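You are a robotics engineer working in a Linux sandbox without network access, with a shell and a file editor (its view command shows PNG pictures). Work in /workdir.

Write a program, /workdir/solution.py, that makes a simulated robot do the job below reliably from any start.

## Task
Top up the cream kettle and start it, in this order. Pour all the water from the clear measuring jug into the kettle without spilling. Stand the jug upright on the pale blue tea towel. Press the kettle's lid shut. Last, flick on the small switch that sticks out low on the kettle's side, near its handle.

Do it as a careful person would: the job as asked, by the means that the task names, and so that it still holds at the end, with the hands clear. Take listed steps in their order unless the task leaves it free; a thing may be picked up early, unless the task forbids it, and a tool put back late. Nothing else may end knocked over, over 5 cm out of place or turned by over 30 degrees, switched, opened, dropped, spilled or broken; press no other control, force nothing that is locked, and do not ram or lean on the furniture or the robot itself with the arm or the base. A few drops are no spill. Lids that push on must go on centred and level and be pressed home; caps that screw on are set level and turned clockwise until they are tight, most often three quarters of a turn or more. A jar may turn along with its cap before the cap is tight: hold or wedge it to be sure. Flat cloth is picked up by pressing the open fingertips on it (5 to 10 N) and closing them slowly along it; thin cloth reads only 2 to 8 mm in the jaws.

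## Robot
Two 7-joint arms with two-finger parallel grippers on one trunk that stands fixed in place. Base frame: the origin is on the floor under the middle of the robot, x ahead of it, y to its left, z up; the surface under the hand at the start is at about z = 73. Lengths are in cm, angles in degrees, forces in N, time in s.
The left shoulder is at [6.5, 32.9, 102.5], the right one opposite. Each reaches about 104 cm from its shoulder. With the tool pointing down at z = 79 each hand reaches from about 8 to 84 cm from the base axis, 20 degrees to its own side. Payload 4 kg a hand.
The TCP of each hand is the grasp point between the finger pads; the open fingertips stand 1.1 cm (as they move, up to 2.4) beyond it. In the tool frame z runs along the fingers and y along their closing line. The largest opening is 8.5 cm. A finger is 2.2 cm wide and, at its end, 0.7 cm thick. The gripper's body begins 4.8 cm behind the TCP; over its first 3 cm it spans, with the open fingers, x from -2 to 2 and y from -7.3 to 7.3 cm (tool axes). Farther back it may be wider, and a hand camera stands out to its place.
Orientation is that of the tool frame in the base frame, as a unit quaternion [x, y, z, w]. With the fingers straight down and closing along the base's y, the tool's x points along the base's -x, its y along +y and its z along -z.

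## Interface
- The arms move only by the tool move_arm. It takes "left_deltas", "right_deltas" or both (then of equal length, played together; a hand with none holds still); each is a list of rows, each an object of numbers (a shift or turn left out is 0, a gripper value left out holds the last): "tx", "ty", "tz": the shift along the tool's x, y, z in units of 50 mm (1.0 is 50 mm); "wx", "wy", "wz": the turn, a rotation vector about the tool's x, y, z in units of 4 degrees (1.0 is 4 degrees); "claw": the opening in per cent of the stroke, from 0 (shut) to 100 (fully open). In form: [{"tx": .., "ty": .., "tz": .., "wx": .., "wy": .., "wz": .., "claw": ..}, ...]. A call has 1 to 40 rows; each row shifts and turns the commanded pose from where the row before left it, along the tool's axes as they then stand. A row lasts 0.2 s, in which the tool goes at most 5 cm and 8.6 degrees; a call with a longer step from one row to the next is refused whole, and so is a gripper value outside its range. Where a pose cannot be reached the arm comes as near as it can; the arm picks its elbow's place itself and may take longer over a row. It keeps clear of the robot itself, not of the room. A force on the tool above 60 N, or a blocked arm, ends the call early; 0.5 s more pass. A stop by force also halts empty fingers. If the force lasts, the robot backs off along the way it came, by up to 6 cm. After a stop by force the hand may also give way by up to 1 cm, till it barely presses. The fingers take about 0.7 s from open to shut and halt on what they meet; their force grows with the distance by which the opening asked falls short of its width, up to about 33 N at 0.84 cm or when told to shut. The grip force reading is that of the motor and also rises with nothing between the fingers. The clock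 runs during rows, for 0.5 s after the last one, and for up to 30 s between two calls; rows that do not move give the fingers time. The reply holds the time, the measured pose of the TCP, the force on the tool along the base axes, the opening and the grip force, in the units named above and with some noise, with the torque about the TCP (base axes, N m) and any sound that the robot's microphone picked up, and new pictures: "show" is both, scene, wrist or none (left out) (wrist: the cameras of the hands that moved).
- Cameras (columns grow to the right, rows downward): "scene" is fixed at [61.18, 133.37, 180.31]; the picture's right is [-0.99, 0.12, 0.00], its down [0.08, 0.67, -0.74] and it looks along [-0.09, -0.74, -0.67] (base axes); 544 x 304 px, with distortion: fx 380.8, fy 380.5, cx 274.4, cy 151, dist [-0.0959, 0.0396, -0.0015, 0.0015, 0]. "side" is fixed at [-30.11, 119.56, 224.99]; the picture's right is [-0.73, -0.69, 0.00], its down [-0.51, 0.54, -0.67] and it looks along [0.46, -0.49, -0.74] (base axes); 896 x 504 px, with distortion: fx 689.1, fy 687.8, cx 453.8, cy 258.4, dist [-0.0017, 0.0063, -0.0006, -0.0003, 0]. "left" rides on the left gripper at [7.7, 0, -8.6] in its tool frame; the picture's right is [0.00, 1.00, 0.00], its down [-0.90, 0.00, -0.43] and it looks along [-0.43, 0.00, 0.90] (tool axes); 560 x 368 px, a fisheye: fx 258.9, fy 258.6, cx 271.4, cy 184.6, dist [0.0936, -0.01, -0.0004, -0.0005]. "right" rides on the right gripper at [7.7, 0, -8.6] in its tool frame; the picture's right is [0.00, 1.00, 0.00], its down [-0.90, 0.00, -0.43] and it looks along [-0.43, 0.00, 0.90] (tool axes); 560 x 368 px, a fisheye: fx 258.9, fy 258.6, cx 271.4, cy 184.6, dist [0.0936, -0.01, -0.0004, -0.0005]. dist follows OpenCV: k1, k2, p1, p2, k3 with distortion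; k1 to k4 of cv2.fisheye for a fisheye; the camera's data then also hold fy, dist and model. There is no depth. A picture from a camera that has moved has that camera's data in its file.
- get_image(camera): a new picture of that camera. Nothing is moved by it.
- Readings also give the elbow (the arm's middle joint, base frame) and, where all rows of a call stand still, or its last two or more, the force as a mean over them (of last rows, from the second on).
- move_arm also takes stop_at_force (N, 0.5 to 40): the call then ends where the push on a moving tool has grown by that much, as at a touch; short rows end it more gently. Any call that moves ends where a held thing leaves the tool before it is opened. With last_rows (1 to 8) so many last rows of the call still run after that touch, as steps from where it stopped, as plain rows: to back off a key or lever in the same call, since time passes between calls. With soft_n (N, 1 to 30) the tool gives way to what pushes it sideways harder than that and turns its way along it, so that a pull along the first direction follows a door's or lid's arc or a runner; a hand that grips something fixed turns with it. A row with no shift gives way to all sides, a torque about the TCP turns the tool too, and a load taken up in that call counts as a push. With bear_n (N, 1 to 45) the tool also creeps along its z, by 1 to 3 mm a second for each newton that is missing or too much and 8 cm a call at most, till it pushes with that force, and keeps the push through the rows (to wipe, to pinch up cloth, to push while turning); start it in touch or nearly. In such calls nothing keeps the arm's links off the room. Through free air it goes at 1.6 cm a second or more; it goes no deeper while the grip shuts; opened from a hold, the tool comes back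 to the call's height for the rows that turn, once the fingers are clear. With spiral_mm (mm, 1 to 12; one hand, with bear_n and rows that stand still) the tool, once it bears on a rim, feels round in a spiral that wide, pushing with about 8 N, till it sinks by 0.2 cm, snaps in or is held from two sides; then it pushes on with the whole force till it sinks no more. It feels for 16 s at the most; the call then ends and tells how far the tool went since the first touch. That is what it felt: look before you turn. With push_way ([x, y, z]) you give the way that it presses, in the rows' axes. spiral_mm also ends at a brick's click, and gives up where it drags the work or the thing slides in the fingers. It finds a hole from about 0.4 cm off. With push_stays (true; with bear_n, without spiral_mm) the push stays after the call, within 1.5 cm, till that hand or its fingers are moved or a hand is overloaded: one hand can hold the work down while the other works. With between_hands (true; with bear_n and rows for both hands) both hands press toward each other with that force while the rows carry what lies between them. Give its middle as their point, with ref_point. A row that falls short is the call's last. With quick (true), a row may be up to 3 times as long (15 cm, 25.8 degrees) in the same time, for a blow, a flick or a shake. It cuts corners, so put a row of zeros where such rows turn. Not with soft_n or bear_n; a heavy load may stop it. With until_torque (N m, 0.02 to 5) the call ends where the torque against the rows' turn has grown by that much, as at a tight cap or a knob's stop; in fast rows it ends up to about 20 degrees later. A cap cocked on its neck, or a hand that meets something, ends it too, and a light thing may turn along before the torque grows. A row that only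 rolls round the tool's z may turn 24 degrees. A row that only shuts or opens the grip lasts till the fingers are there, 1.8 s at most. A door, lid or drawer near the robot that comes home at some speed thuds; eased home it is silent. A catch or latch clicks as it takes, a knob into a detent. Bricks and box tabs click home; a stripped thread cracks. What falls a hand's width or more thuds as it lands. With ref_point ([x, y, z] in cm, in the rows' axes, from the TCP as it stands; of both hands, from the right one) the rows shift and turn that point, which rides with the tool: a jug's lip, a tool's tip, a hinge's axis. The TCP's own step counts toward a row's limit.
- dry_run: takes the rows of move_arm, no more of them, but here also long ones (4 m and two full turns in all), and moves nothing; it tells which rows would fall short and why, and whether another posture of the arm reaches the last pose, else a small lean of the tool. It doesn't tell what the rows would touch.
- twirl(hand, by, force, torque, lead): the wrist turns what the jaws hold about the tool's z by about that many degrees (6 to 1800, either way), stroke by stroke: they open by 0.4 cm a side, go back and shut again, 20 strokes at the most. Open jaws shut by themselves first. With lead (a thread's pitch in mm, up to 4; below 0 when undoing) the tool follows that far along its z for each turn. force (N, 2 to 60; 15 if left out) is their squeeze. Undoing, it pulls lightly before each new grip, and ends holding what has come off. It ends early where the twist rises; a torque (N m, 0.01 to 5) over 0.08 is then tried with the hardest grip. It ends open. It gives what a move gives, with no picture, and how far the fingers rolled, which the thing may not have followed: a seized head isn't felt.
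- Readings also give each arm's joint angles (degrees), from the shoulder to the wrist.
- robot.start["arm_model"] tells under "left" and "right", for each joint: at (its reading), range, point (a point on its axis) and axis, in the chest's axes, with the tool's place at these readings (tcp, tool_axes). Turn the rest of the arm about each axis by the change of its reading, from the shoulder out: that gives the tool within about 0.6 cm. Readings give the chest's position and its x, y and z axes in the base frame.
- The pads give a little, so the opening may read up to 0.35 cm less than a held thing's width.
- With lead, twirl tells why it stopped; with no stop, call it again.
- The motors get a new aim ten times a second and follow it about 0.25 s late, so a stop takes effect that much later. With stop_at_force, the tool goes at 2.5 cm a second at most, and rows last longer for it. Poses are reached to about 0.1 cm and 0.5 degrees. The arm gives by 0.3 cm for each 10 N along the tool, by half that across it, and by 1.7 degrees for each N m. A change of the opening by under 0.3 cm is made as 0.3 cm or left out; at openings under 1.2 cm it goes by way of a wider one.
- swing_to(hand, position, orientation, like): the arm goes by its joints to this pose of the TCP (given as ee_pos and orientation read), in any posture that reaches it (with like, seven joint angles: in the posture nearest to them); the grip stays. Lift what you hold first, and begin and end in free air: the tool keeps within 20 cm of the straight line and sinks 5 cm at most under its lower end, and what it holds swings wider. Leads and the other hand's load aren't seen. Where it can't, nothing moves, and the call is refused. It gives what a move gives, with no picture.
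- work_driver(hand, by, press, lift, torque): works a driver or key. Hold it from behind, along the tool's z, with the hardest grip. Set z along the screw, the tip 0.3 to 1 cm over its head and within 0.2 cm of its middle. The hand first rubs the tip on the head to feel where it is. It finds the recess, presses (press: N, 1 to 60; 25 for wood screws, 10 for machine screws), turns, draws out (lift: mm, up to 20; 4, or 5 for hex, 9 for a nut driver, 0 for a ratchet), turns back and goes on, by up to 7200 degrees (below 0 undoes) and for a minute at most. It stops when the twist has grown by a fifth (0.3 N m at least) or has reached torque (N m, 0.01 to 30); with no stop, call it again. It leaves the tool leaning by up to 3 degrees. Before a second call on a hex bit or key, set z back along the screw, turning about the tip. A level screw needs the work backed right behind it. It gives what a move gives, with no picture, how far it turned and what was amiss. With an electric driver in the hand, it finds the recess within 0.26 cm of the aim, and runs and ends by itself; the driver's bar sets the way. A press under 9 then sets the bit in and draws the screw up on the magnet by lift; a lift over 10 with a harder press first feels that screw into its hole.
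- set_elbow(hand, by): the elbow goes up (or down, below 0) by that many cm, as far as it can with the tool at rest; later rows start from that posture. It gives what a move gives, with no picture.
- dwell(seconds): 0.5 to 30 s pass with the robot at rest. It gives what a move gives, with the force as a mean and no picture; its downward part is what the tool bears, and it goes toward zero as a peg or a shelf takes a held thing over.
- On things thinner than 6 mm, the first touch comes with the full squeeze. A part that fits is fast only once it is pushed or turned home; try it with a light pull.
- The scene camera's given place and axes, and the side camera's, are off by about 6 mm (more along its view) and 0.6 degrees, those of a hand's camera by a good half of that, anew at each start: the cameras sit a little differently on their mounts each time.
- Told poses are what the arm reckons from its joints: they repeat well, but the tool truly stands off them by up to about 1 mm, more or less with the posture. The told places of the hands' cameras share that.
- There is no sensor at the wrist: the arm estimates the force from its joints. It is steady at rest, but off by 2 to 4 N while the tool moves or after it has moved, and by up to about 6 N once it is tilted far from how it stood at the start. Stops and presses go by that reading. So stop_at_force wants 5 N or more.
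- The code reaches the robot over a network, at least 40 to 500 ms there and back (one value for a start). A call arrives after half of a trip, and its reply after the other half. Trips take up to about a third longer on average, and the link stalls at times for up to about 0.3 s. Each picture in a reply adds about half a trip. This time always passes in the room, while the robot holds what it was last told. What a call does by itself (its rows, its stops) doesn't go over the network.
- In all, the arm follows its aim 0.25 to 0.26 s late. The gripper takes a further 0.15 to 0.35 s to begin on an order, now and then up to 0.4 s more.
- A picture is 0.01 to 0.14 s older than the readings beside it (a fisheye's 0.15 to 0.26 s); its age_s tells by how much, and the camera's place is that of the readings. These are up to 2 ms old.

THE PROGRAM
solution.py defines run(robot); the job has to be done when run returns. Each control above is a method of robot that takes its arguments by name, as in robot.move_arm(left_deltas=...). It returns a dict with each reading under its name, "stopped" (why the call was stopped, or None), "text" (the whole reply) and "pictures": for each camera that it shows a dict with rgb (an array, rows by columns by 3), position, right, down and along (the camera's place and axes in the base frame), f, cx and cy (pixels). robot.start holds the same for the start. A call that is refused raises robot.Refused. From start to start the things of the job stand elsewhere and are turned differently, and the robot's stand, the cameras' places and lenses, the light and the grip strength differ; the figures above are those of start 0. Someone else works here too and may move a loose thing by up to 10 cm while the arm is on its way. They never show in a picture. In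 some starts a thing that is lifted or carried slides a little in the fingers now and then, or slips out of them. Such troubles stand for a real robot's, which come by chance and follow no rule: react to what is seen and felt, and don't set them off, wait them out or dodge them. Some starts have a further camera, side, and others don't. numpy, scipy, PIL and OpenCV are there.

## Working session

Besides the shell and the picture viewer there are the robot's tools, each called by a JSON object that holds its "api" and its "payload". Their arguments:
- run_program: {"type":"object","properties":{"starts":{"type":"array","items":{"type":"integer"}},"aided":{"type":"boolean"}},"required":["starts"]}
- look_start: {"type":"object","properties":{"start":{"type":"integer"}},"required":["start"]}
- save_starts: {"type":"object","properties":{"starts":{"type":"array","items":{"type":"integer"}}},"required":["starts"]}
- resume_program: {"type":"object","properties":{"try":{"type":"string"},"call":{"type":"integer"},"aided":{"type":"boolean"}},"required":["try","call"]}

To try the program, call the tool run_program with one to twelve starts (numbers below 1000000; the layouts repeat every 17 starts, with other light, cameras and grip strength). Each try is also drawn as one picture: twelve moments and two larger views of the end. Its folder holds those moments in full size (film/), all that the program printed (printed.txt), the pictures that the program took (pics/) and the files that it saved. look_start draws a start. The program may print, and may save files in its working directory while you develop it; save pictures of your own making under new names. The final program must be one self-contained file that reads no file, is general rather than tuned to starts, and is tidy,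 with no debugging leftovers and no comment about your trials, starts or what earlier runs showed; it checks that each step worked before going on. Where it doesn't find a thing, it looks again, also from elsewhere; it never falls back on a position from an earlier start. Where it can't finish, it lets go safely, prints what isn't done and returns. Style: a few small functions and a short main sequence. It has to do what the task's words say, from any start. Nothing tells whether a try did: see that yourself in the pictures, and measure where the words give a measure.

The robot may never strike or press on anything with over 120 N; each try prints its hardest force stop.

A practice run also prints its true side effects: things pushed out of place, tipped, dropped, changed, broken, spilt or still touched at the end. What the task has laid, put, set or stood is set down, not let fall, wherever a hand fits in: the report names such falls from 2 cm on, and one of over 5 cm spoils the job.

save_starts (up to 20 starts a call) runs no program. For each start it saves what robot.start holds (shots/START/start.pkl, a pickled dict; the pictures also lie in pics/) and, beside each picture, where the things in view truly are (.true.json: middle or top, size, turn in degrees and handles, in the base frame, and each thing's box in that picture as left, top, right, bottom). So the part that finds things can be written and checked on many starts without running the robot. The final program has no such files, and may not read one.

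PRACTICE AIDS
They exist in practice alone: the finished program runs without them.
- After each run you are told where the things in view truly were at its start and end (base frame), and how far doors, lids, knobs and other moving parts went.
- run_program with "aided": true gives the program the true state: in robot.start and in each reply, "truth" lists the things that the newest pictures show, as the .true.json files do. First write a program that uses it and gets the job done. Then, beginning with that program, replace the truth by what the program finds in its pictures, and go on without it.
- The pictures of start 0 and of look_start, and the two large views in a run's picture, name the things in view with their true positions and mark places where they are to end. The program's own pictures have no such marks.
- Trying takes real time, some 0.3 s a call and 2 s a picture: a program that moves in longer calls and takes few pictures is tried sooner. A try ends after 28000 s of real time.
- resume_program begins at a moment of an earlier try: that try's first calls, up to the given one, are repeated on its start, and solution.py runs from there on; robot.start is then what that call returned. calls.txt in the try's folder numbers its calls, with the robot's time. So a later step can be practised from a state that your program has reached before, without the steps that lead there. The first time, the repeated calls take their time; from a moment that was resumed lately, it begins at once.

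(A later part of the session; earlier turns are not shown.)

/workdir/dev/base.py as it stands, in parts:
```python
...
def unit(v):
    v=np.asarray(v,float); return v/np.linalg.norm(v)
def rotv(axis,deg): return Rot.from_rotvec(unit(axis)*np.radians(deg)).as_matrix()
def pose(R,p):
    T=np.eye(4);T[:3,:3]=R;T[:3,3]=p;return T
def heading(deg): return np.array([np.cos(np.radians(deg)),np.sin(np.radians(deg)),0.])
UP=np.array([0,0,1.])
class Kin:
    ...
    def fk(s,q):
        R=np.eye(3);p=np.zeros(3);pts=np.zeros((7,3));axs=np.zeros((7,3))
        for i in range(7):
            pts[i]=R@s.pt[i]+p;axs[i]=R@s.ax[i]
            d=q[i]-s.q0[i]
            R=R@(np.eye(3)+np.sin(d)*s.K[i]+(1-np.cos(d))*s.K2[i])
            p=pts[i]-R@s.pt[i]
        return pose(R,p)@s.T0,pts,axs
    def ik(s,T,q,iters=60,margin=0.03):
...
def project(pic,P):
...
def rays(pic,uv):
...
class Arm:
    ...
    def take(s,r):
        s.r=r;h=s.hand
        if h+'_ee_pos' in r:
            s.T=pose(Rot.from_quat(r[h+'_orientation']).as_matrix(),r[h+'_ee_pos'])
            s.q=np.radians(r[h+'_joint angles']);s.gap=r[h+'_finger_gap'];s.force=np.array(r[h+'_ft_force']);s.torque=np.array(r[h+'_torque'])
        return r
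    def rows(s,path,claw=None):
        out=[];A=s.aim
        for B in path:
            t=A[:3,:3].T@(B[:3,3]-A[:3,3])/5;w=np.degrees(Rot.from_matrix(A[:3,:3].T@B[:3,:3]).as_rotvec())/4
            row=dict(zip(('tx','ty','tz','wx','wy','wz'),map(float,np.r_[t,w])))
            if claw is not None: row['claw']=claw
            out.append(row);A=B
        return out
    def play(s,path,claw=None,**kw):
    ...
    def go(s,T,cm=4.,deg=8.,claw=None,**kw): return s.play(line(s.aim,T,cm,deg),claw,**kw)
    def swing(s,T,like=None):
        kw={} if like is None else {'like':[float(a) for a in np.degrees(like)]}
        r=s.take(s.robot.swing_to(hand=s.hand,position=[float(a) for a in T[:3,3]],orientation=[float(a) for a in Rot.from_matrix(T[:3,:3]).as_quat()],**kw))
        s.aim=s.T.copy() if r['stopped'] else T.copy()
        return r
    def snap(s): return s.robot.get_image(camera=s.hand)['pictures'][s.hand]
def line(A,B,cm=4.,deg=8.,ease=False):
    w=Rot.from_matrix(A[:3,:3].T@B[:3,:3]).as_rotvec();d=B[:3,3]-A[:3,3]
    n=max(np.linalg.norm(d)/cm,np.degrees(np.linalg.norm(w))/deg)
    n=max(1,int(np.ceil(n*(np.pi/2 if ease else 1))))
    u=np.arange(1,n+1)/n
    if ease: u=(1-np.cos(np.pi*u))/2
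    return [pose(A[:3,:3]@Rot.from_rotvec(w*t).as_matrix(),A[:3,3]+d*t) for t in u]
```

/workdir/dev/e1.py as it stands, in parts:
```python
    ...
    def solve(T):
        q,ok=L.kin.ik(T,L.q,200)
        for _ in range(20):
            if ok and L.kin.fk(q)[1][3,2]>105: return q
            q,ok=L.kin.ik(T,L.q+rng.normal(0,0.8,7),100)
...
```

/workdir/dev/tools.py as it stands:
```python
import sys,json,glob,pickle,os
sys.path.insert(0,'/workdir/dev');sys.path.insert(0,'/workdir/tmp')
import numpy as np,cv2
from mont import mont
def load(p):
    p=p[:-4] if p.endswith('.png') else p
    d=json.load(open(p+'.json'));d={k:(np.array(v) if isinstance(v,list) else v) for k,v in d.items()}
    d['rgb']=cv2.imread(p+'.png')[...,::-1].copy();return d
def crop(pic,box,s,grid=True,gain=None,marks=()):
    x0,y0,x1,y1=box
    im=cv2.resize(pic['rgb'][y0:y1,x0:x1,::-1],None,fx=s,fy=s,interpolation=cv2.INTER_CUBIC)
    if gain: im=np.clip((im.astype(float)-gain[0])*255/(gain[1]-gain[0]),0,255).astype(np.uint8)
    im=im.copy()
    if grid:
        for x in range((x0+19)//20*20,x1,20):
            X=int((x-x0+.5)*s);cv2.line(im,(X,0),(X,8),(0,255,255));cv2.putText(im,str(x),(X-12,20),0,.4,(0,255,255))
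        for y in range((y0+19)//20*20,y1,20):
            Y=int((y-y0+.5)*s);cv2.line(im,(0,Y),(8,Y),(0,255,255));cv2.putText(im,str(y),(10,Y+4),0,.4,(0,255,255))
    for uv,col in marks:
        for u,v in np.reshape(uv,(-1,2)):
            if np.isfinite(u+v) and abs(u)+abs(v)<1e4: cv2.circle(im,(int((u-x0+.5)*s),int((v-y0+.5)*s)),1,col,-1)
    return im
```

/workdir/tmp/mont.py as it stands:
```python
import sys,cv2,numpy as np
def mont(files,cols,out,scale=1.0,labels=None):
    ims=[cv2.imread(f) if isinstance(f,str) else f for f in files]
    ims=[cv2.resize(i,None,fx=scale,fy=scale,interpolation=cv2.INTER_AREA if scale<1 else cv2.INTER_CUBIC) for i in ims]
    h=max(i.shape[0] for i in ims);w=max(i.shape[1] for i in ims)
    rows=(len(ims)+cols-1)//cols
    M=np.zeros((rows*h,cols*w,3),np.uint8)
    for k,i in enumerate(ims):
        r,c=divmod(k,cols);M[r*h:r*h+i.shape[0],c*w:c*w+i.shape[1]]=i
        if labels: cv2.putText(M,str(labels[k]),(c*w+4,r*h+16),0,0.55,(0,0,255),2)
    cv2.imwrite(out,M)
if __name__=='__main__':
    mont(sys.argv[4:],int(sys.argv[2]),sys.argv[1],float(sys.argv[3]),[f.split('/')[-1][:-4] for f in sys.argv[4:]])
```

View /workdir/tmp/a.png

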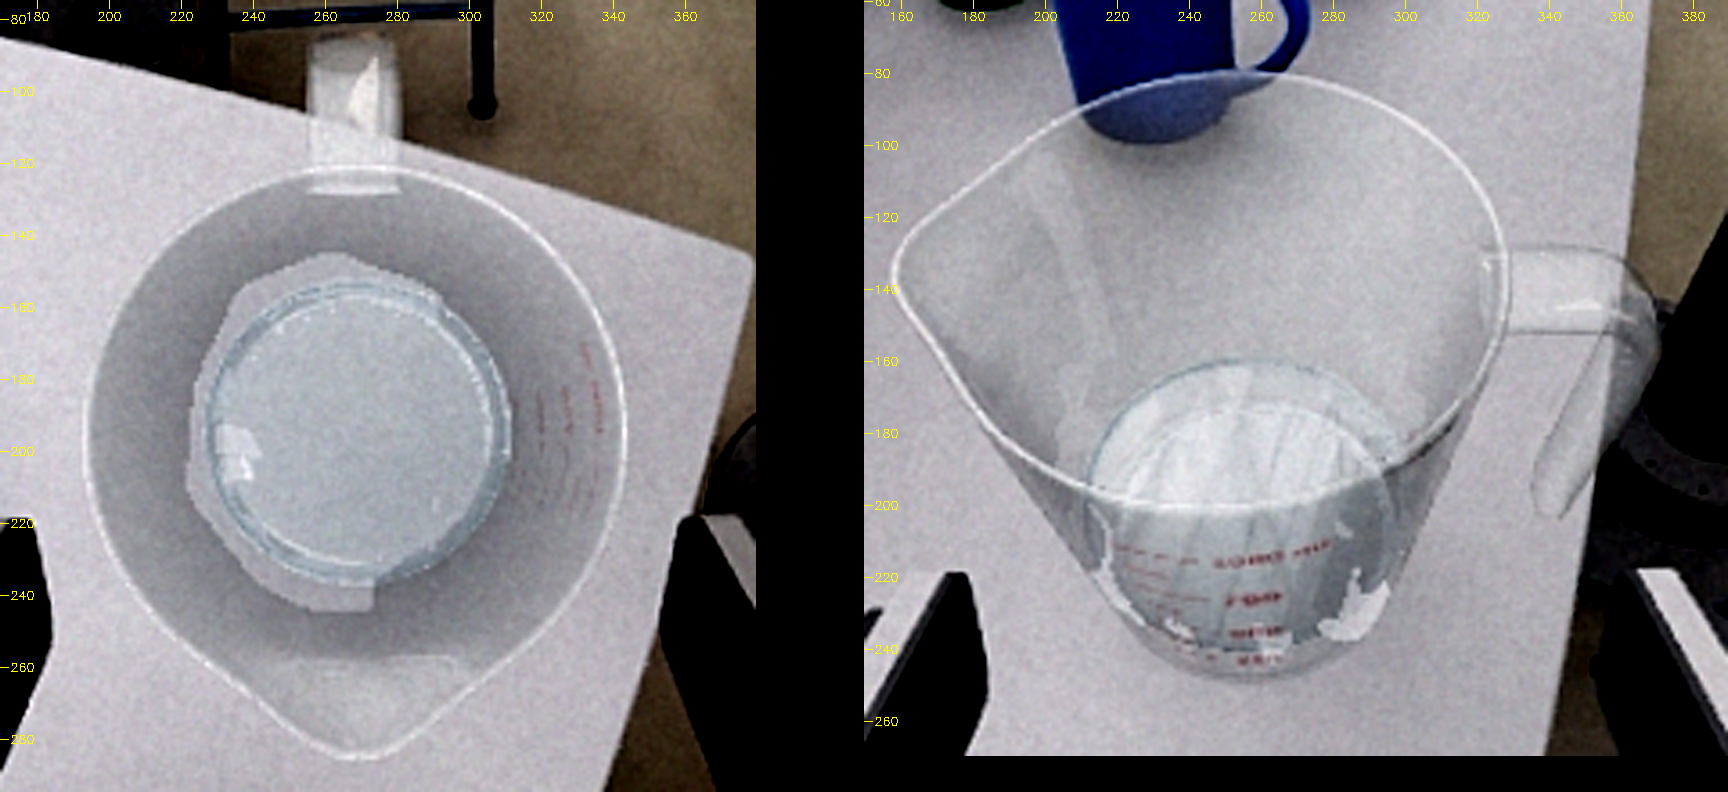

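View /workdir/tmp/b.png

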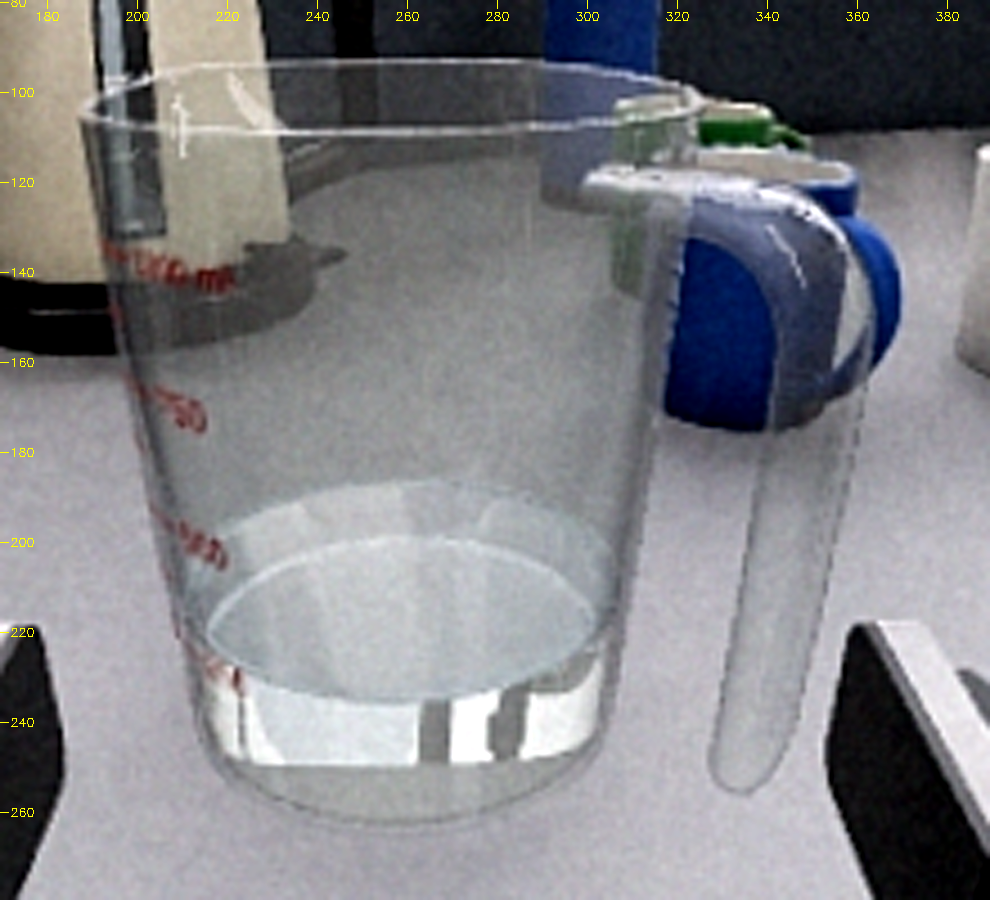

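```bash
cd /workdir && python3 - <<'EOF'
import sys;sys.path.insert(0,'/workdir/dev')
from tools import *
from base import *
from scipy.ndimage import map_coordinates,gaussian_filter
d='/workdir/runs/002_start9/pics/'
def onz(pic,uv,z):
    r=rays(pic,uv);return pic['position']+r*((z-pic['position'][2])/r[...,2])[...,None]
c=np.array([33.7,56.4,0]);yaw=-163;h=heading(yaw);s=heading(yaw+90)
def loc(P): return np.stack([(P-c)@h,(P-c)@s,P[...,2]-73],-1)
for name in('007_left','014_left'):
    p=load(d+name);g=gaussian_filter(p['rgb'].mean(2),.7)
    c0=c-1.0*h+[0,0,87.4]
    out=[]
    for a in range(0,360,6):
        r=np.linspace(5,8.3,166);P=c0+np.outer(r,heading(yaw+a));uv=project(p,P)
        v=map_coordinates(g,uv.T[::-1],order=1)
        rid=v-np.maximum(np.roll(v,10),np.roll(v,-10));rid[:10]=rid[-10:]=-99
        k=rid.argmax();out.append(loc(P[k]))
    out=np.array(out)
    m=np.array([abs(a-180)>50 for a in range(0,360,6)])
    from scipy.optimize import least_squares
    f=least_squares(lambda x:np.hypot(out[m,0]-x[0],out[m,1]-x[1])-x[2],[-1,0,6],loss='soft_l1',f_scale=.05);print(name,f.x)
    rel=out[:,:2]-f.x[:2]
    print(np.c_[np.degrees(np.arctan2(rel[:,1],rel[:,0]))%360,np.hypot(*rel.T)][20:41].round(2).T)
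p7,p14,p21=[load(d+n) for n in('007_left','014_left','021_left')]
print('handle top from 007',loc(onz(p7,np.array([[255.5,128],[280,128],[255.5,95],[280.5,95],[268,85]]),86.0)).round(2))
def onplane(pic,uv,off):
    r=rays(pic,np.array(uv,float));t=(off-(pic['position']-c)@s)/(r@s);return loc(pic['position']+r*t[:,None]).round(2)
print(loc(p14['position']),loc(p21['position']))
print('021 mid plane',onplane(p21,[[335,255],[341,165],[363,165],[327,245],[346,245],[350,125],[322,117],[322,132],[335,137]],0))
print('014 mid',onplane(p14,[[340,203],[370,152],[329,140],[355,140]],0))
EOF
```

```text
007_left [-1.09572901  0.26099611  5.85997697]
[[120.46 126.74 133.   139.27 145.52 151.73 157.89 163.99 170.03 176.05
  182.13 188.27 194.42 200.56 206.66 212.65 218.61 224.5  230.4  236.27
  242.09]
 [  5.89   5.87   5.9    5.88   5.85   5.91   6.05   6.31   6.66   6.96
    7.01   6.82   6.51   6.22   5.99   5.91   5.88   5.91   5.88   5.84
    5.84]]
014_left [-1.83369478 -0.5585696   6.84366698]
[[111.56 117.46 123.54 129.61 135.75 142.04 148.56 155.2  162.03 168.76
  175.35 181.81 188.38 195.17 202.16 209.27 216.43 223.63 230.84 238.08
  245.21]
 [  6.82   6.76   6.75   6.67   6.56   6.5    6.56   6.67   6.92   7.04
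    6.89   6.41   5.9    5.54   5.33   5.22   5.1    5.01   4.95   4.87
    4.88]]
handle top from 007 [[ 4.5   1.27 13.  ]
 [ 4.5  -0.77 13.  ]
 [ 7.43  1.29 13.  ]
 [ 7.42 -0.84 13.  ]
 [ 8.35  0.23 13.  ]]
[  0.08858535 -12.50218591  28.8       ] [ 15.38178364 -15.35828219  17.28      ]
021 mid plane [[ 7.53  0.    3.11]
 [ 6.98 -0.   10.94]
 [ 8.65  0.   11.4 ]
 [ 6.64  0.    3.7 ]
 [ 8.35  0.    4.61]
 [ 7.36 -0.   13.87]
 [ 5.1  -0.   14.07]
 [ 5.18 -0.   12.99]
 [ 6.29 -0.   12.84]]
014 mid [[ 7.69 -0.    2.93]
 [ 8.07 -0.   12.45]
 [ 4.35  0.   13.84]
 [ 6.38  0.   13.92]]
```

```bash
cd /workdir && cat > dev/expl.py <<'EOF'
rng=np.random.default_rng(0)
def truth(robot,name,cam='scene'):
    r=robot.get_image(camera=cam)
    for t in r['truth']:
        if t['name']==name: return t
def jug_frame(t):
    h=heading(t['yaw']);c=np.array(t['centre'])-1.5*h;c[2]=t['foot_top_z'][0]
    return pose(np.c_[h,np.cross(UP,h),UP],c)
def tool(z,x,p):
    z=unit(z);x=unit(np.array(x)-z*(z@np.array(x)));return pose(np.c_[x,np.cross(z,x),z],p)
def shift(T,v): T=T.copy();T[:3,3]+=v;return T
def back(T,d): return shift(T,-d*T[:3,2])
def best_q(L,Ts,n=40):
    best=None
    for k in range(n):
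        q=L.q if k==0 else rng.uniform(L.kin.lim[:,0],L.kin.lim[:,1])*0.8
        cost=0;q0=None
        for T in Ts:
            q,ok=L.kin.ik(T,q,80)
            if not ok: break
            if q0 is None:q0=q
            m=np.minimum(q-L.kin.lim[:,0],L.kin.lim[:,1]-q);cost+=np.exp(-m/0.3).sum()-L.kin.fk(q)[1][3,2]/20
        else:
            cost=cost/len(Ts)+0.1*np.abs(q0-L.q).max()
            if best is None or cost<best[0]:best=(cost,q0)
    return None if best is None else best[1]
def brief(L): return f"pos {L.T[:3,3]} err {np.linalg.norm(L.T[:3,3]-L.aim[:3,3]):.2f} ang {np.degrees(Rot.from_matrix(L.T[:3,:3].T@L.aim[:3,:3]).magnitude()):.1f} gap {L.gap} grip {L.r[L.hand+'_finger_force']} F {L.force} M {L.torque} q {np.degrees(L.q).round(0)} stop {L.r['stopped']}"
def tj(t): return None if t is None else {k:v for k,v in t.items() if k not in('name','box')}
def gA(p,z=9.5,r=9.5):
    d=np.array([-np.cos(np.radians(p)),0,-np.sin(np.radians(p))]);return back(tool(d,[0.01*0+d[2],0,-d[0]] if p<90 else [1,0,0],[r,0,z]),0.45)
def gC(p,side,z=8.5,r=9.5):
    d=np.array([0,side*np.cos(np.radians(p)),-np.sin(np.radians(p))]);return back(tool(d,UP,[r,0,z]),1.0)
EOF
cat > dev/e2.py <<'EOF'
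def run(robot):
    L=Arm(robot,'left')
    def test(g,claw,dest=None,note=''):
        t=truth(robot,'measuring jug');print('==',note,tj(t));J=jug_frame(t);G=J@g
        pre=back(G,8);hi=shift(pre,[0,0,14])
        Ts=[hi,pre,G]
        if dest is not None: Ts+=line(G,dest@g,10,30)
        q=best_q(L,Ts)
        if q is None: print('no ik');return
        L.swing(hi,q);L.go(pre,claw=claw);print('pre',brief(L));L.go(G,cm=2);print('at',brief(L));L.snap()
        L.play([G]*6,claw=0);print('shut',brief(L))
        L.play(line(G,shift(G,[0,0,5]),1.5,ease=True));print('lifted',brief(L));print(tj(truth(robot,'measuring jug')))
        L.take(robot.dwell(seconds=5));print('held',brief(L));print(tj(truth(robot,'measuring jug')));L.snap();robot.get_image(camera='side')
        if dest is not None:
            G=dest@g;L.play(line(L.aim,shift(G,[0,0,5]),2,5,ease=True));print('moved',brief(L));print(tj(truth(robot,'measuring jug')))
        L.go(G,cm=1);print('down',brief(L))
        L.play([G]*5,claw=claw);L.go(back(G,8));L.go(shift(L.aim,[0,0,14]))
    test(gA(90,11),60,pose(rotv(UP,135),[42,55,73]),'B')
    test(gA(45),60,None,'A45')
    test(gA(20),60,pose(rotv(UP,175),[42,55,73]),'A20')
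    test(gC(25,1),35,None,'C25')
    print(tj(truth(robot,'measuring jug')))
EOF
cat dev/base.py dev/expl.py dev/e2.py > solution.py
```

```text
(no output)
```

{"api": "run_program", "payload": {"starts": [13], "aided": true}}

```text
start 13: the program ran to its end; ended at 105 s after 54 calls; force stops 0; side effects: none; picture: runs/003_start13/film.png
truly, at the start (base frame, cm): measuring jug middle [30.4, 40.7, 80.2], turned 111.0 degrees; kettle middle [67.0, 50.6, 84.4], turned -90.0 degrees; tea towel middle [44.9, -25.1, 73.1], its own corners [[57.8, -7.1, 73.1], [28.0, -12.1, 73.1], [32.5, -42.1, 73.1], [62.3, -37.1, 73.1]], 100% lying open; kettle lid middle [67.1, 48.4, 100.2], turned to 82.0 degrees (shut 0.0, open 82.0); kettle switch middle [57.4, 48.2, 76.8], turned to 0.0 degrees (shut 0.0, open 14.0); mug middle [37.0, 4.1, 77.7], turned -140.0 degrees; mug middle [40.0, 21.2, 77.7], turned 180.0 degrees
truly, at the end (base frame, cm): measuring jug middle [40.4, 55.0, 80.2], turned 175.0 degrees; kettle middle [67.0, 50.6, 84.4], turned -90.0 degrees; tea towel middle [44.9, -25.1, 73.1], its own corners [[57.8, -7.1, 73.1], [28.0, -12.1, 73.1], [32.5, -42.1, 73.1], [62.3, -37.1, 73.1]], 100% lying open; kettle lid middle [67.1, 48.4, 100.2], turned to 82.0 degrees (shut 0.0, open 82.0); kettle switch middle [57.4, 48.2, 76.8], turned to 0.0 degrees (shut 0.0, open 14.0); mug middle [37.0, 4.1, 77.7], turned -140.0 degrees; mug middle [40.0, 21.2, 77.7], turned 180.0 degrees
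truly, parts that move: kettle lid turns from 0 (shut) to 82 (open) degrees: 82 at the start, 82 to 82 on the way, 82 at the end; kettle switch turns from 0 (shut) to 14 (open) degrees: 0 at the start, 0 to 0 on the way, 0 at the end
w': 135.0, 'tilt': 21, 'foot_top_z': [72.6, 92.3], 'handles': [[36.5, 60.3, 86.0]]}
held pos [36.33 60.45 87.82] err 0.03 ang 0.1 gap 2.16 grip 27.3 F [-0.3  0.4 -2.7] M [0.42 0.34 0.  ] q [-76.  40.  -8. 104. -39.  64. 141.] stop None
{'centre': [41.6, 55.1, 82.4], 'size': [17.3, 12.0, 14.5], 'yaw': 135.0, 'tilt': 21, 'foot_top_z': [72.6, 92.3], 'handles': [[36.5, 60.3, 86.0]]}
down pos [36.3  60.51 82.9 ] err 0.09 ang 0.8 gap 2.16 grip 28.0 F [0.  0.1 1.6] M [-0.14  0.07 -0.11] q [-76.  46.  -7. 105. -42.  60. 146.] stop None
== A20 {'centre': [42.1, 54.6, 80.2], 'size': [17.3, 12.0, 14.5], 'yaw': 135.0, 'tilt': 0, 'foot_top_z': [73.0, 87.5], 'handles': [[36.5, 60.3, 81.0]]}
pre pos [30.85 65.82 85.38] err 0.06 ang 0.2 gap 5.11 grip 0.1 F [-0.9  1.9  0.5] M [0.14 0.14 0.01] q [-86.  61.  -0.  87. 135. -92. -24.] stop None
at pos [36.15 60.52 82.67] err 0.04 ang 0.1 gap 5.11 grip 0.1 F [-0.8  1.8  0.6] M [-0.09 -0.17 -0.08] q [-80.  62.  -2.  96. 130. -82. -20.] stop None
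shut pos [36.13 60.52 82.66] err 0.04 ang 0.1 gap 2.16 grip 28.0 F [-1.   1.8  1. ] M [-0.09 -0.12 -0.1 ] q [-80.  62.  -2.  96. 130. -82. -20.] stop None
lifted pos [36.13 60.55 87.61] err 0.05 ang 0.2 gap 2.16 grip 28.3 F [-0.8 -0.2 -3. ] M [0.25 0.48 0.07] q [-81.  56.  -3.  97. 130. -84. -24.] stop None
{'centre': [42.1, 54.7, 84.8], 'size': [17.3, 12.0, 14.5], 'yaw': 136.0, 'tilt': 3, 'foot_top_z': [77.1, 92.5], 'handles': [[36.4, 60.3, 85.9]]}
held pos [36.14 60.54 87.59] err 0.07 ang 0.2 gap 2.16 grip 27.3 F [-0.8  0.  -3. ] M [0.22 0.45 0.05] q [-81.  56.  -3.  97. 130. -84. -24.] stop None
{'centre': [41.8, 54.9, 83.6], 'size': [17.3, 12.0, 14.5], 'yaw': 136.0, 'tilt': 11, 'foot_top_z': [74.8, 92.4], 'handles': [[36.3, 60.3, 85.9]]}
moved pos [32.09 55.87 87.58] err 0.08 ang 0.3 gap 2.16 grip 27.6 F [-1.2  0.9 -4.2] M [-0.01  0.41 -0.18] q [-98.  51.  -2. 142.  97. -66.  14.] stop None
{'centre': [40.0, 55.2, 83.4], 'size': [17.3, 12.0, 14.5], 'yaw': 175.0, 'tilt': 13, 'foot_top_z': [74.4, 92.4], 'handles': [[32.4, 55.8, 85.9]]}
down pos [32.06 55.83 82.76] err 0.12 ang 1.2 gap 2.16 grip 27.2 F [-1.9  0.6  3.4] M [-0.19 -0.16  0.01] q [-99.  63.  -2. 139.  94. -66.  23.] stop None
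== C25 {'centre': [40.4, 55.0, 80.2], 'size': [17.3, 12.0, 14.5], 'yaw': 175.0, 'tilt': 0, 'foot_top_z': [73.0, 87.5], 'handles': [[32.4, 55.7, 81.0]]}
no ik
{'centre': [40.4, 55.0, 80.2], 'size': [17.3, 12.0, 14.5], 'yaw': 175.0, 'tilt': 0, 'foot_top_z': [73.0, 87.5], 'handles': [[32.4, 55.7, 81.0]]}
```

```bash
cd /workdir && cut -c1-210 runs/003_start13/printed.txt | head -22; ls runs/003_start13/pics/*.png; python3 tmp/mont.py tmp/a.png 3 1.0 runs/003_start13/pics/*left.png
```

```text
== B {'centre': [30.4, 40.7, 80.2], 'size': [17.3, 12.0, 14.5], 'yaw': 111.0, 'tilt': 0, 'foot_top_z': [73.0, 87.5], 'handles': [[27.5, 48.2, 81.0]]}
pre pos [27.48 48.12 92.46] err 0.07 ang 0.2 gap 5.11 grip 0.1 F [0.6 0.6 0.4] M [-0.02  0.31 -0.06] q [-26.   4.  10. 128.  -1.  48. -74.] stop None
at pos [27.55 48.23 84.46] err 0.06 ang 0.3 gap 5.11 grip 0.1 F [0.4 1.3 0.9] M [-0.08  0.16 -0.01] q [-28.  16.  10. 136.  -6.  29. -69.] stop None
shut pos [27.54 48.22 84.5 ] err 0.07 ang 0.1 gap 2.21 grip 27.6 F [0.4 1.2 1. ] M [-0.04  0.16  0.01] q [-28.  16.  10. 136.  -6.  29. -69.] stop None
lifted pos [27.52 48.16 89.46] err 0.02 ang 0.3 gap 2.21 grip 27.6 F [-0.1  0.3 -3.6] M [ 0.05  0.12 -0.09] q [-25.   8.  11. 132.  -2.  41. -73.] stop None
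{'centre': [29.8, 42.1, 82.1], 'size': [17.3, 12.0, 14.5], 'yaw': 111.0, 'tilt': 23, 'foot_top_z': [72.0, 92.3], 'handles': [[27.3, 48.7, 86.0]]}
held pos [27.51 48.17 89.46] err 0.03 ang 0.1 gap 2.21 grip 27.5 F [ 0.   0.5 -3.2] M [ 0.04  0.1  -0.08] q [-26.   8.  11. 132.  -2.  41. -73.] stop None
{'centre': [29.8, 42.1, 82.1], 'size': [17.3, 12.0, 14.5], 'yaw': 111.0, 'tilt': 23, 'foot_top_z': [72.0, 92.3], 'handles': [[27.3, 48.7, 86.0]]}
moved pos [35.34 61.77 89.4 ] err 0.09 ang 0.0 gap 2.28 grip 27.9 F [-1.8  0.1 -0.6] M [-0.1  -0.25 -0.13] q [-32.  24.  18. 107. -10.  50. -81.] stop None
{'centre': [38.5, 56.3, 81.7], 'size': [17.3, 12.0, 14.5], 'yaw': 125.0, 'tilt': 17, 'foot_top_z': [71.8, 91.6], 'handles': [[34.2, 62.5, 84.6]]}
down pos [35.25 61.83 84.68] err 0.26 ang 0.4 gap 2.21 grip 27.6 F [-1.2  1.8  6.5] M [-0.04  0.08  0.07] q [-33.  29.  17. 110. -13.  42. -78.] stop None
== A45 {'centre': [42.2, 54.6, 80.2], 'size': [17.3, 12.0, 14.5], 'yaw': 135.0, 'tilt': 0, 'foot_top_z': [73.0, 87.5], 'handles': [[36.5, 60.3, 81.0]]}
pre pos [32.35 64.49 88.54] err 0.07 ang 0.2 gap 5.16 grip 0.0 F [-0.4 -0.4  2.1] M [ 0.22  0.21 -0.12] q [-81.  42.  -5.  98. -36.  72. 142.] stop None
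at pos [36.32 60.45 82.86] err 0.05 ang 0.1 gap 5.16 grip 0.2 F [-1.5  0.6  1.1] M [-0.16  0.11 -0.04] q [-76.  46.  -8. 105. -41.  59. 146.] stop None
shut pos [36.31 60.48 82.86] err 0.04 ang 0.1 gap 2.16 grip 28.0 F [-1.1  0.4  0.8] M [-0.15  0.09 -0.06] q [-76.  46.  -8. 105. -41.  59. 146.] stop None
lifted pos [36.33 60.45 87.82] err 0.03 ang 0.1 gap 2.16 grip 27.9 F [-0.2  0.2 -2.7] M [ 0.44  0.33 -0.01] q [-76.  40.  -8. 104. -39.  64. 141.] stop None
{'centre': [41.6, 55.1, 82.5], 'size': [17.3, 12.0, 14.5], 'yaw': 135.0, 'tilt': 21, 'foot_top_z': [72.6, 92.3], 'handles': [[36.5, 60.3, 86.0]]}
held pos [36.33 60.45 87.82] err 0.03 ang 0.1 gap 2.16 grip 27.3 F [-0.3  0.4 -2.7] M [0.42 0.34 0.  ] q [-76.  40.  -8. 104. -39.  64. 141.] stop None
{'centre': [41.6, 55.1, 82.4], 'size': [17.3, 12.0, 14.5], 'yaw': 135.0, 'tilt': 21, 'foot_top_z': [72.6, 92.3], 'handles': [[36.5, 60.3, 86.0]]}
down pos [36.3  60.51 82.9 ] err 0.09 ang 0.8 gap 2.16 grip 28.0 F [0.  0.1 1.6] M [-0.14  0.07 -0.11] q [-76.  46.  -7. 105. -42.  60. 146.] stop None
== A20 {'centre': [42.1, 54.6, 80.2], 'size': [17.3, 12.0, 14.5], 'yaw': 135.0, 'tilt': 0, 'foot_top_z': [73.0, 87.5], 'handles': [[36.5, 60.3, 81.0]]}
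pre pos [30.85 65.82 85.38] err 0.06 ang 0.2 gap 5.11 grip 0.1 F [-0.9  1.9  0.5] M [0.14 0.14 0.01] q [-86.  61.  -0.  87. 135. -92. -24.] stop None
runs/003_start13/pics/000_left.png
runs/003_start13/pics/000_right.png
runs/003_start13/pics/000_scene.png
runs/003_start13/pics/000_side.png
runs/003_start13/pics/001_scene.png
runs/003_start13/pics/006_left.png
runs/003_start13/pics/010_scene.png
runs/003_start13/pics/013_scene.png
runs/003_start13/pics/014_left.png
runs/003_start13/pics/015_side.png
runs/003_start13/pics/017_scene.png
runs/003_start13/pics/023_scene.png
runs/003_start13/pics/028_left.png
runs/003_start13/pics/032_scene.png
runs/003_start13/pics/035_scene.png
runs/003_start13/pics/036_left.png
runs/003_start13/pics/037_side.png
runs/003_start13/pics/043_scene.png
runs/003_start13/pics/048_left.png
runs/003_start13/pics/052_scene.png
runs/003_start13/pics/055_scene.png
runs/003_start13/pics/056_left.png
runs/003_start13/pics/057_side.png
runs/003_start13/pics/059_scene.png
runs/003_start13/pics/065_scene.png
runs/003_start13/pics/066_scene.png
```

View /workdir/tmp/a.png

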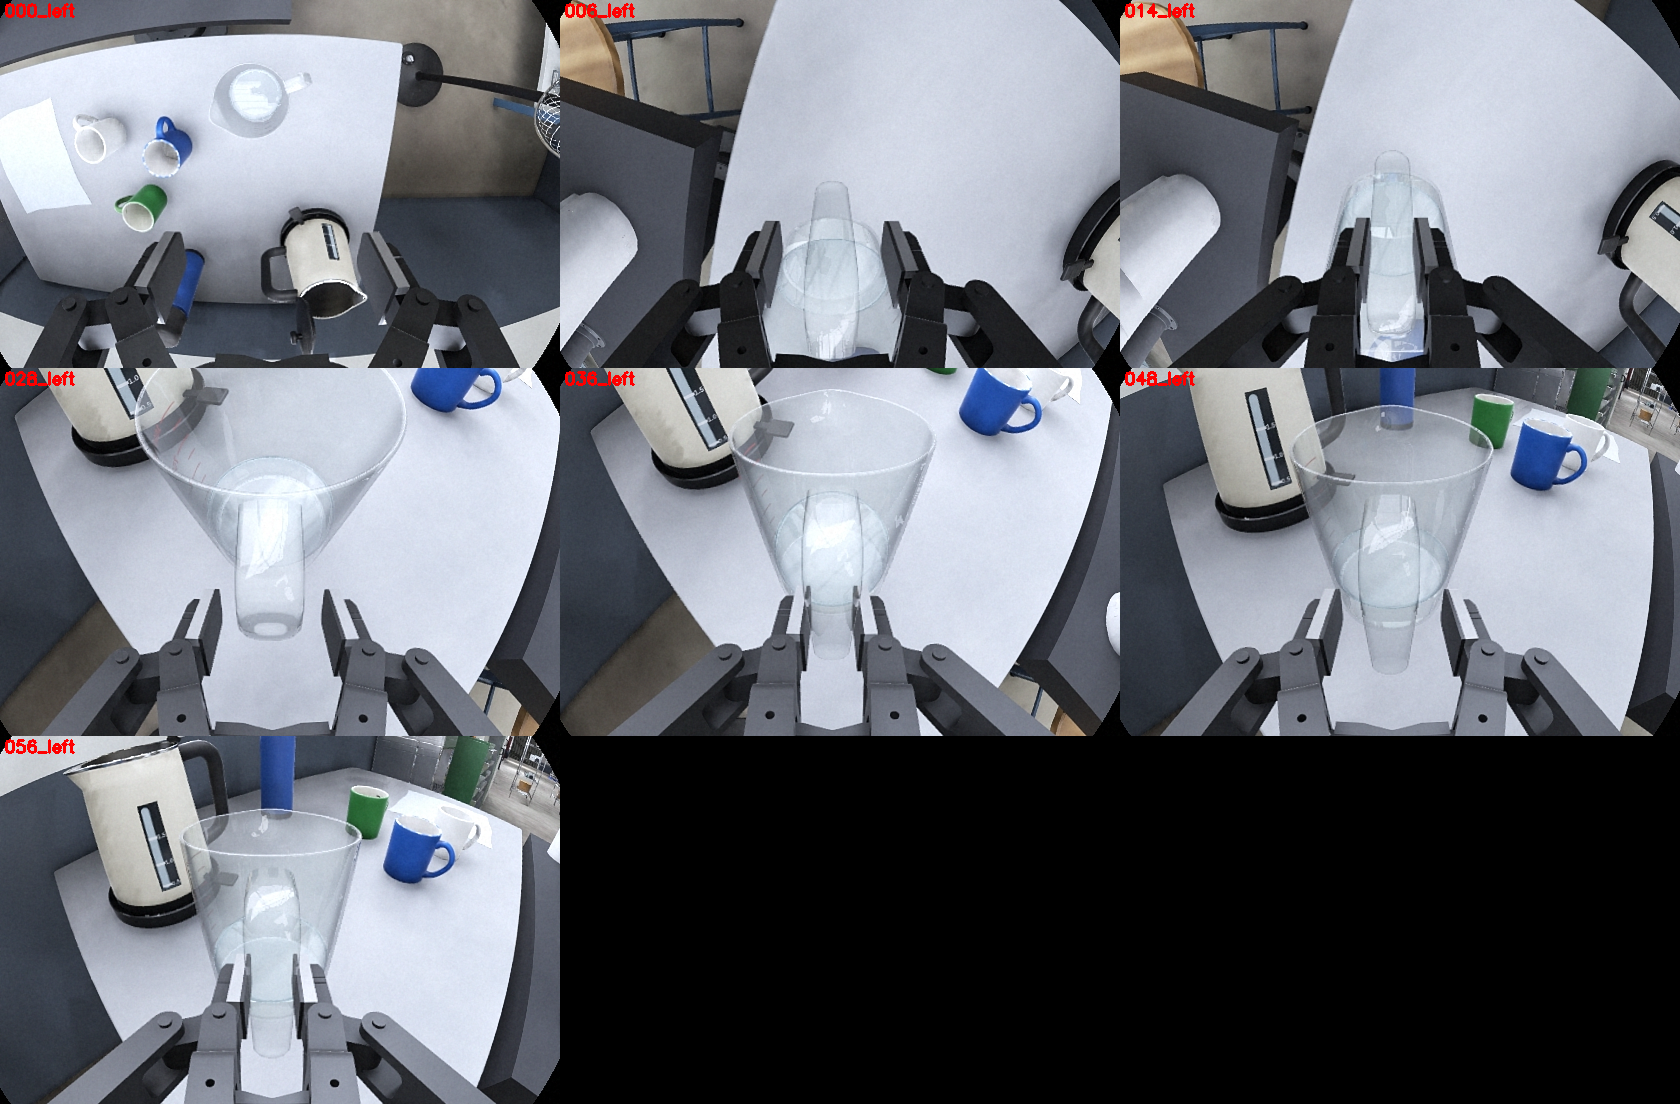

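```bash
cd /workdir && python3 - <<'EOF'
import sys;sys.path.insert(0,'/workdir/dev')
from tools import *
d='/workdir/runs/002_start9/pics/'
mont([crop(load(d+'027_left'),(180,80,390,280),3.6,gain=(0,200)),crop(load(d+'033_left'),(160,55,370,335),2.7,gain=(0,200))],2,'/workdir/tmp/a.png')
cv2.imwrite('/workdir/tmp/b.png',crop(load(d+'046_left'),(190,130,330,250),5,gain=(0,170)))
EOF
```

```text
(no output)
```

View /workdir/tmp/a.png

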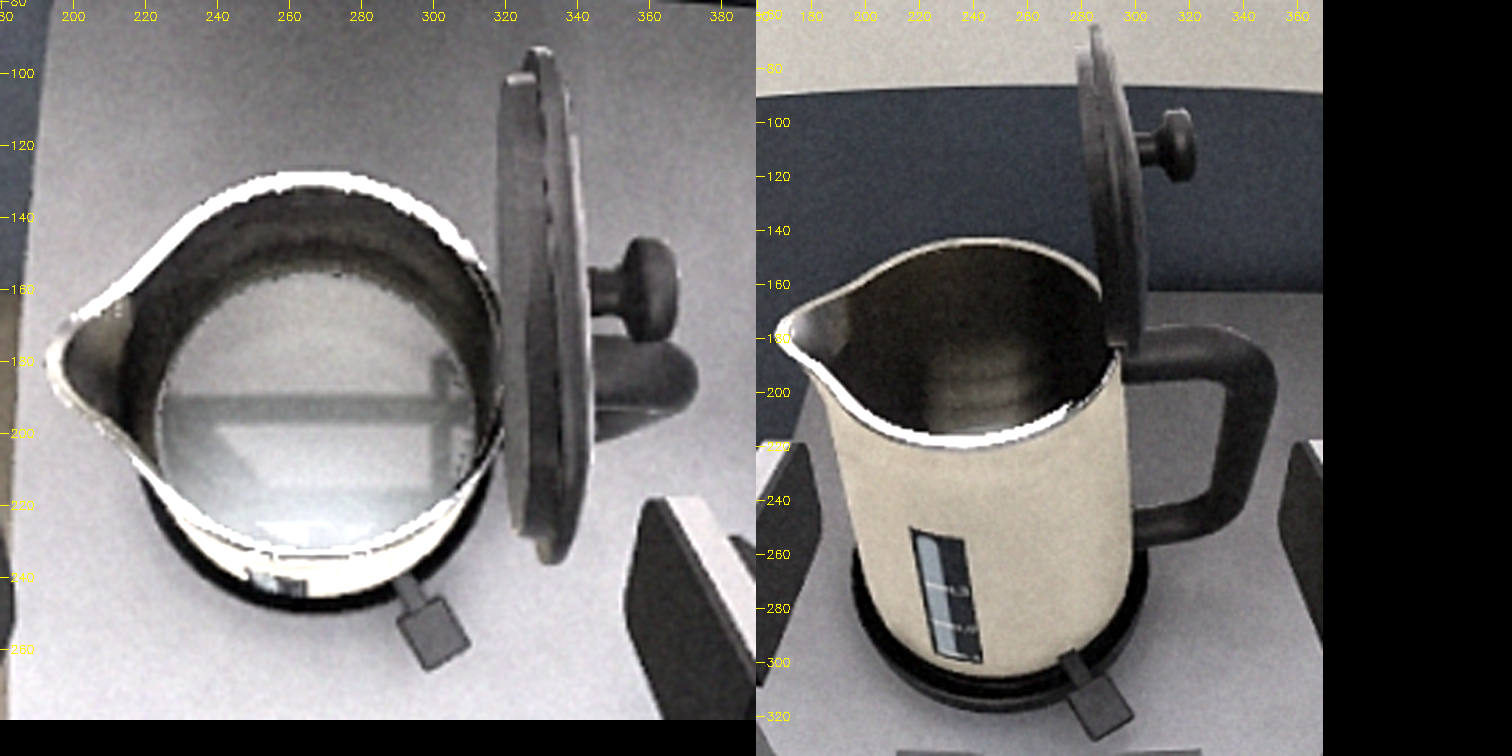

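View /workdir/tmp/b.png

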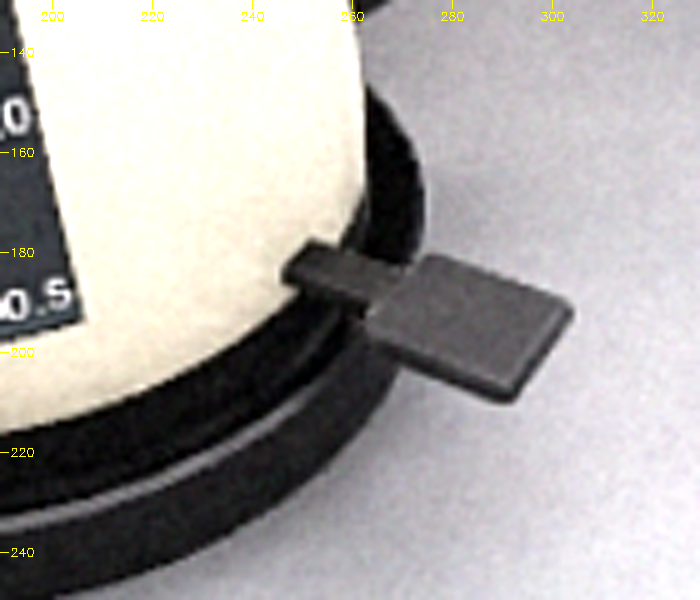

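```bash
cd /workdir && python3 - <<'EOF'
import sys;sys.path.insert(0,'/workdir/dev')
from tools import *
from base import *
np.set_printoptions(suppress=True,linewidth=200)
d='/workdir/runs/002_start9/pics/'
def onz(pic,uv,z):
    r=rays(pic,np.array(uv,float));return pic['position']+r*((z-pic['position'][2])/r[...,2])[...,None]
c=np.array([72,53.8,73]);h=heading(-90);s=heading(0)
def loc(P): return np.stack([(P-c)@h,(P-c)@s,P[...,2]-73],-1).round(2)
p27,p33,p46=[load(d+n) for n in('027_left','033_left','046_left')]
def tri(obs):
    A=np.zeros((3,3));b=np.zeros(3)
    for p,uv in obs:
        r=rays(p,np.array(uv,float));M=np.eye(3)-np.outer(r,r);A+=M;b+=M@p['position']
    X=np.linalg.solve(A,b);return loc(X),[(project(p,X)-uv).round(1) for p,uv in obs]
print('rim outer',loc(onz(p27,[[268,127],[268,235],[192,180],[230,140],[230,221],[300,139],[300,224]],94.2)))
print('rim inner',loc(onz(p27,[[268,131],[268,231],[197,180]],94.2)))
print('rim33',loc(onz(p33,[[243,142.5],[238,221],[167,177]],94.2)))
print('spout',tri([(p27,[192,180]),(p33,[167,177])]))
print('knob top',tri([(p27,[368,160]),(p33,[322,109])]))
print('paddle corners')
print(tri([(p27,[298.5,266]),(p33,[284.5,329]),(p46,[291.5,208])]))
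print(tri([(p27,[310,258.5]),(p33,[299,318.5]),(p46,[303.5,191])]))
print(tri([(p27,[301,243.5]),(p33,[287,303]),(p46,[276,180.5])]))
print(tri([(p27,[290,251]),(p33,[273.5,312]),(p46,[262,194])]))
print('base',loc(onz(p27,[[268,250]],75)),loc(onz(p33,[[250,318]],73)))
def onplane(pic,uv,off):
    r=rays(pic,np.array(uv,float));t=(off-(pic['position']-c)@s)/(r@s);return loc(pic['position']+r*t[:,None])
print('mid plane 33',onplane(p33,[[286,64],[279,75],[278,110],[300,110],[322,109],[316,95],[316,122],[300,180],[340,176],[352,195],[345,240],[325,255],[298,257]],0))
print(loc(p33['position']),loc(p27['position']))
EOF
```

```text
rim outer [[-0.21  6.4  21.2 ]
 [-0.13 -5.35 21.2 ]
 [-8.37  0.37 21.2 ]
 [-4.38  4.88 21.2 ]
 [-4.07 -3.95 21.2 ]
 [ 3.32  5.01 21.2 ]
 [ 3.17 -4.22 21.2 ]]
rim inner [[-0.2   5.93 21.2 ]
 [-0.13 -4.94 21.2 ]
 [-7.81  0.37 21.2 ]]
rim33 [[-0.34  6.58 21.2 ]
 [ 0.13 -5.58 21.2 ]
 [-8.44  0.37 21.2 ]]
spout (array([-8.4 ,  0.36, 21.21]), [array([-0.3,  0.1]), array([ 0.3, -0. ])])
knob top (array([ 7.67,  0.41, 29.27]), [array([-0.2,  0. ]), array([ 0.2, -0.1])])
paddle corners
(array([  4.95, -10.96,   4.08]), [array([1. , 0.9]), array([ 0.6, -0.2]), array([-3.4,  0.6])])
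(array([ 6.94, -9.68,  4.06]), [array([1.2, 0.5]), array([0.5, 0.7]), array([-3.8, -0.1])])
(array([ 5.49, -7.26,  4.  ]), [array([1.6, 1.3]), array([ 1.2, -0.1]), array([-5.4,  0.7])])
(array([ 3.56, -8.5 ,  4.19]), [array([1.3, 1.3]), array([ 1.1, -0.8]), array([-4.4,  1.3])])
base [[-0.35 -8.27  2.  ]] [[-0.13 -8.29  0.  ]]
mid plane 33 [[ 4.35  0.   33.41]
 [ 3.83  0.   32.5 ]
 [ 3.78  0.   29.34]
 [ 5.67  0.   29.35]
 [ 7.56  0.   29.49]
 [ 6.91  0.   30.8 ]
 [ 7.18  0.   28.17]
 [ 6.25  0.   20.99]
 [10.52  0.   21.57]
 [12.53  0.   18.55]
 [13.75  0.    8.96]
 [11.47  0.    4.77]
 [ 7.28  0.    4.34]]
[  3.21 -19.82  40.18] [ 0.2  -4.96 47.98]
```

```bash
cd /workdir && cat > dev/e3.py <<'EOF'
LIP=np.array([-7.1,0,14.5])
def pour_pose(mouth,phi,tilt,h):
    R=rotv(np.cross(UP,heading(phi)),tilt)@rotv(UP,phi+180)
    return pose(R,mouth+[0,0,h]-R@LIP)
def run(robot):
    th={t['name']:t for t in robot.start['truth']}
    L=Arm(robot,'left');R=Arm(robot,'right')
    T=R.aim.copy();T[:3,3]=[25,-58,119];R.go(T)
    t=truth(robot,'measuring jug');J=jug_frame(t)
    kc=np.array(th['kettle']['centre'])+[0,3.2,0];kc[2]=73
    g=gC(25,-1,9.0);g=shift(g,[0.5,0,0]);G=J@g
    pre=back(G,8);hi=shift(pre,[0,0,14])
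    phi=-85;mouth=kc+[0,0,21.2]-1.5*heading(phi)
    hh=lambda t:np.interp(t,[0,40,60,80,110],[16,8,5,2.5,2.5])
    P=[pour_pose(mouth,phi,t,hh(t))@g for t in range(0,111,2)]
    up=shift(G,[0,0,25])
    q=best_q(L,[hi,pre,G,up]+P[::8]);print(np.degrees(q))
    L.swing(hi,q);L.go(pre,claw=40);print('pre',brief(L));L.snap();L.go(G,cm=1.5);print('at',brief(L));L.snap()
    g=shift(g,[-.5,0,0]);G=J@g
    P=[pour_pose(mouth,phi,t,hh(t))@g for t in np.arange(0,111,1.0)]
    L.play([G]*6,claw=0);print('shut',brief(L));print(tj(truth(robot,'measuring jug')));L.snap()
    L.play(line(G,shift(G,[0,0,5]),1.5,ease=True));print('lifted',brief(L));print(tj(truth(robot,'measuring jug')))
    L.take(robot.dwell(seconds=5));print('held',brief(L));print(tj(truth(robot,'measuring jug')));L.snap();robot.get_image(camera='side')
    print(robot.dry_run(left_deltas=L.rows([up]+P[::10]))['text'])
    L.play(line(L.aim,up,2.5,5,ease=True));L.play(line(L.aim,P[0],2.5,5,ease=True));print('over',brief(L));print(tj(truth(robot,'measuring jug')))
    L.play(P[2:41:2],show='both');print('40',brief(L))
    for a in range(40,110,10):
        r=L.play(P[a+1:a+11],show='both');print(a+10,brief(L));print([tj(t) for t in r['truth'] if 'jug' in t['name']]);robot.get_image(camera='side')
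    print(r['text'])
    L.take(robot.dwell(seconds=2))
    L.play(P[::-4]+[P[0]],show='both');print('back',brief(L));print(tj(truth(robot,'measuring jug')))
EOF
cat dev/base.py dev/expl.py dev/e3.py > solution.py
```

```text
(no output)
```

{"api": "run_program", "payload": {"starts": [6], "aided": true}}

```text
start 6: the program crashed; ended at 5 s after 2 calls; force stops 0; side effects: none; picture: runs/004_start6/film.png
truly, at the start (base frame, cm): measuring jug middle [54.5, 62.4, 80.2], turned 118.0 degrees; kettle middle [77.0, 50.6, 84.4], turned -90.0 degrees; tea towel middle [54.9, -25.1, 73.1], its own corners [[67.8, -7.1, 73.1], [38.0, -12.1, 73.1], [42.5, -42.2, 73.1], [72.3, -37.1, 73.1]], 100% lying open; kettle lid middle [77.1, 48.4, 100.2], turned to 82.0 degrees (shut 0.0, open 82.0); kettle switch middle [67.4, 48.2, 76.8], turned to 0.0 degrees (shut 0.0, open 14.0); mug middle [37.7, 13.0, 77.7], turned -140.0 degrees
truly, at the end (base frame, cm): measuring jug middle [54.5, 62.4, 80.2], turned 118.0 degrees; kettle middle [77.0, 50.6, 84.4], turned -90.0 degrees; tea towel middle [54.9, -25.1, 73.1], its own corners [[67.8, -7.1, 73.1], [38.0, -12.1, 73.1], [42.5, -42.2, 73.1], [72.3, -37.1, 73.1]], 100% lying open; kettle lid middle [77.1, 48.4, 100.2], turned to 82.0 degrees (shut 0.0, open 82.0); kettle switch middle [67.4, 48.2, 76.8], turned to 0.0 degrees (shut 0.0, open 14.0)
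truly, parts that move: kettle lid turns from 0 (shut) to 82 (open) degrees: 82 at the start, 82 to 82 on the way, 82 at the end; kettle switch turns from 0 (shut) to 14 (open) degrees: 0 at the start, 0 to 0 on the way, 0 at the end
AttributeError: 'NoneType' object has no attribute 'degrees'

The above exception was the direct cause of the following exception:

Traceback (most recent call last):
  File "solution.py", line 171, in run
    q=best_q(L,[hi,pre,G,up]+P[::8]);print(np.degrees(q))
                                           ~~~~~~~~~~^^^
TypeError: loop of ufunc does not support argument 0 of type NoneType which has no callable degrees method
```

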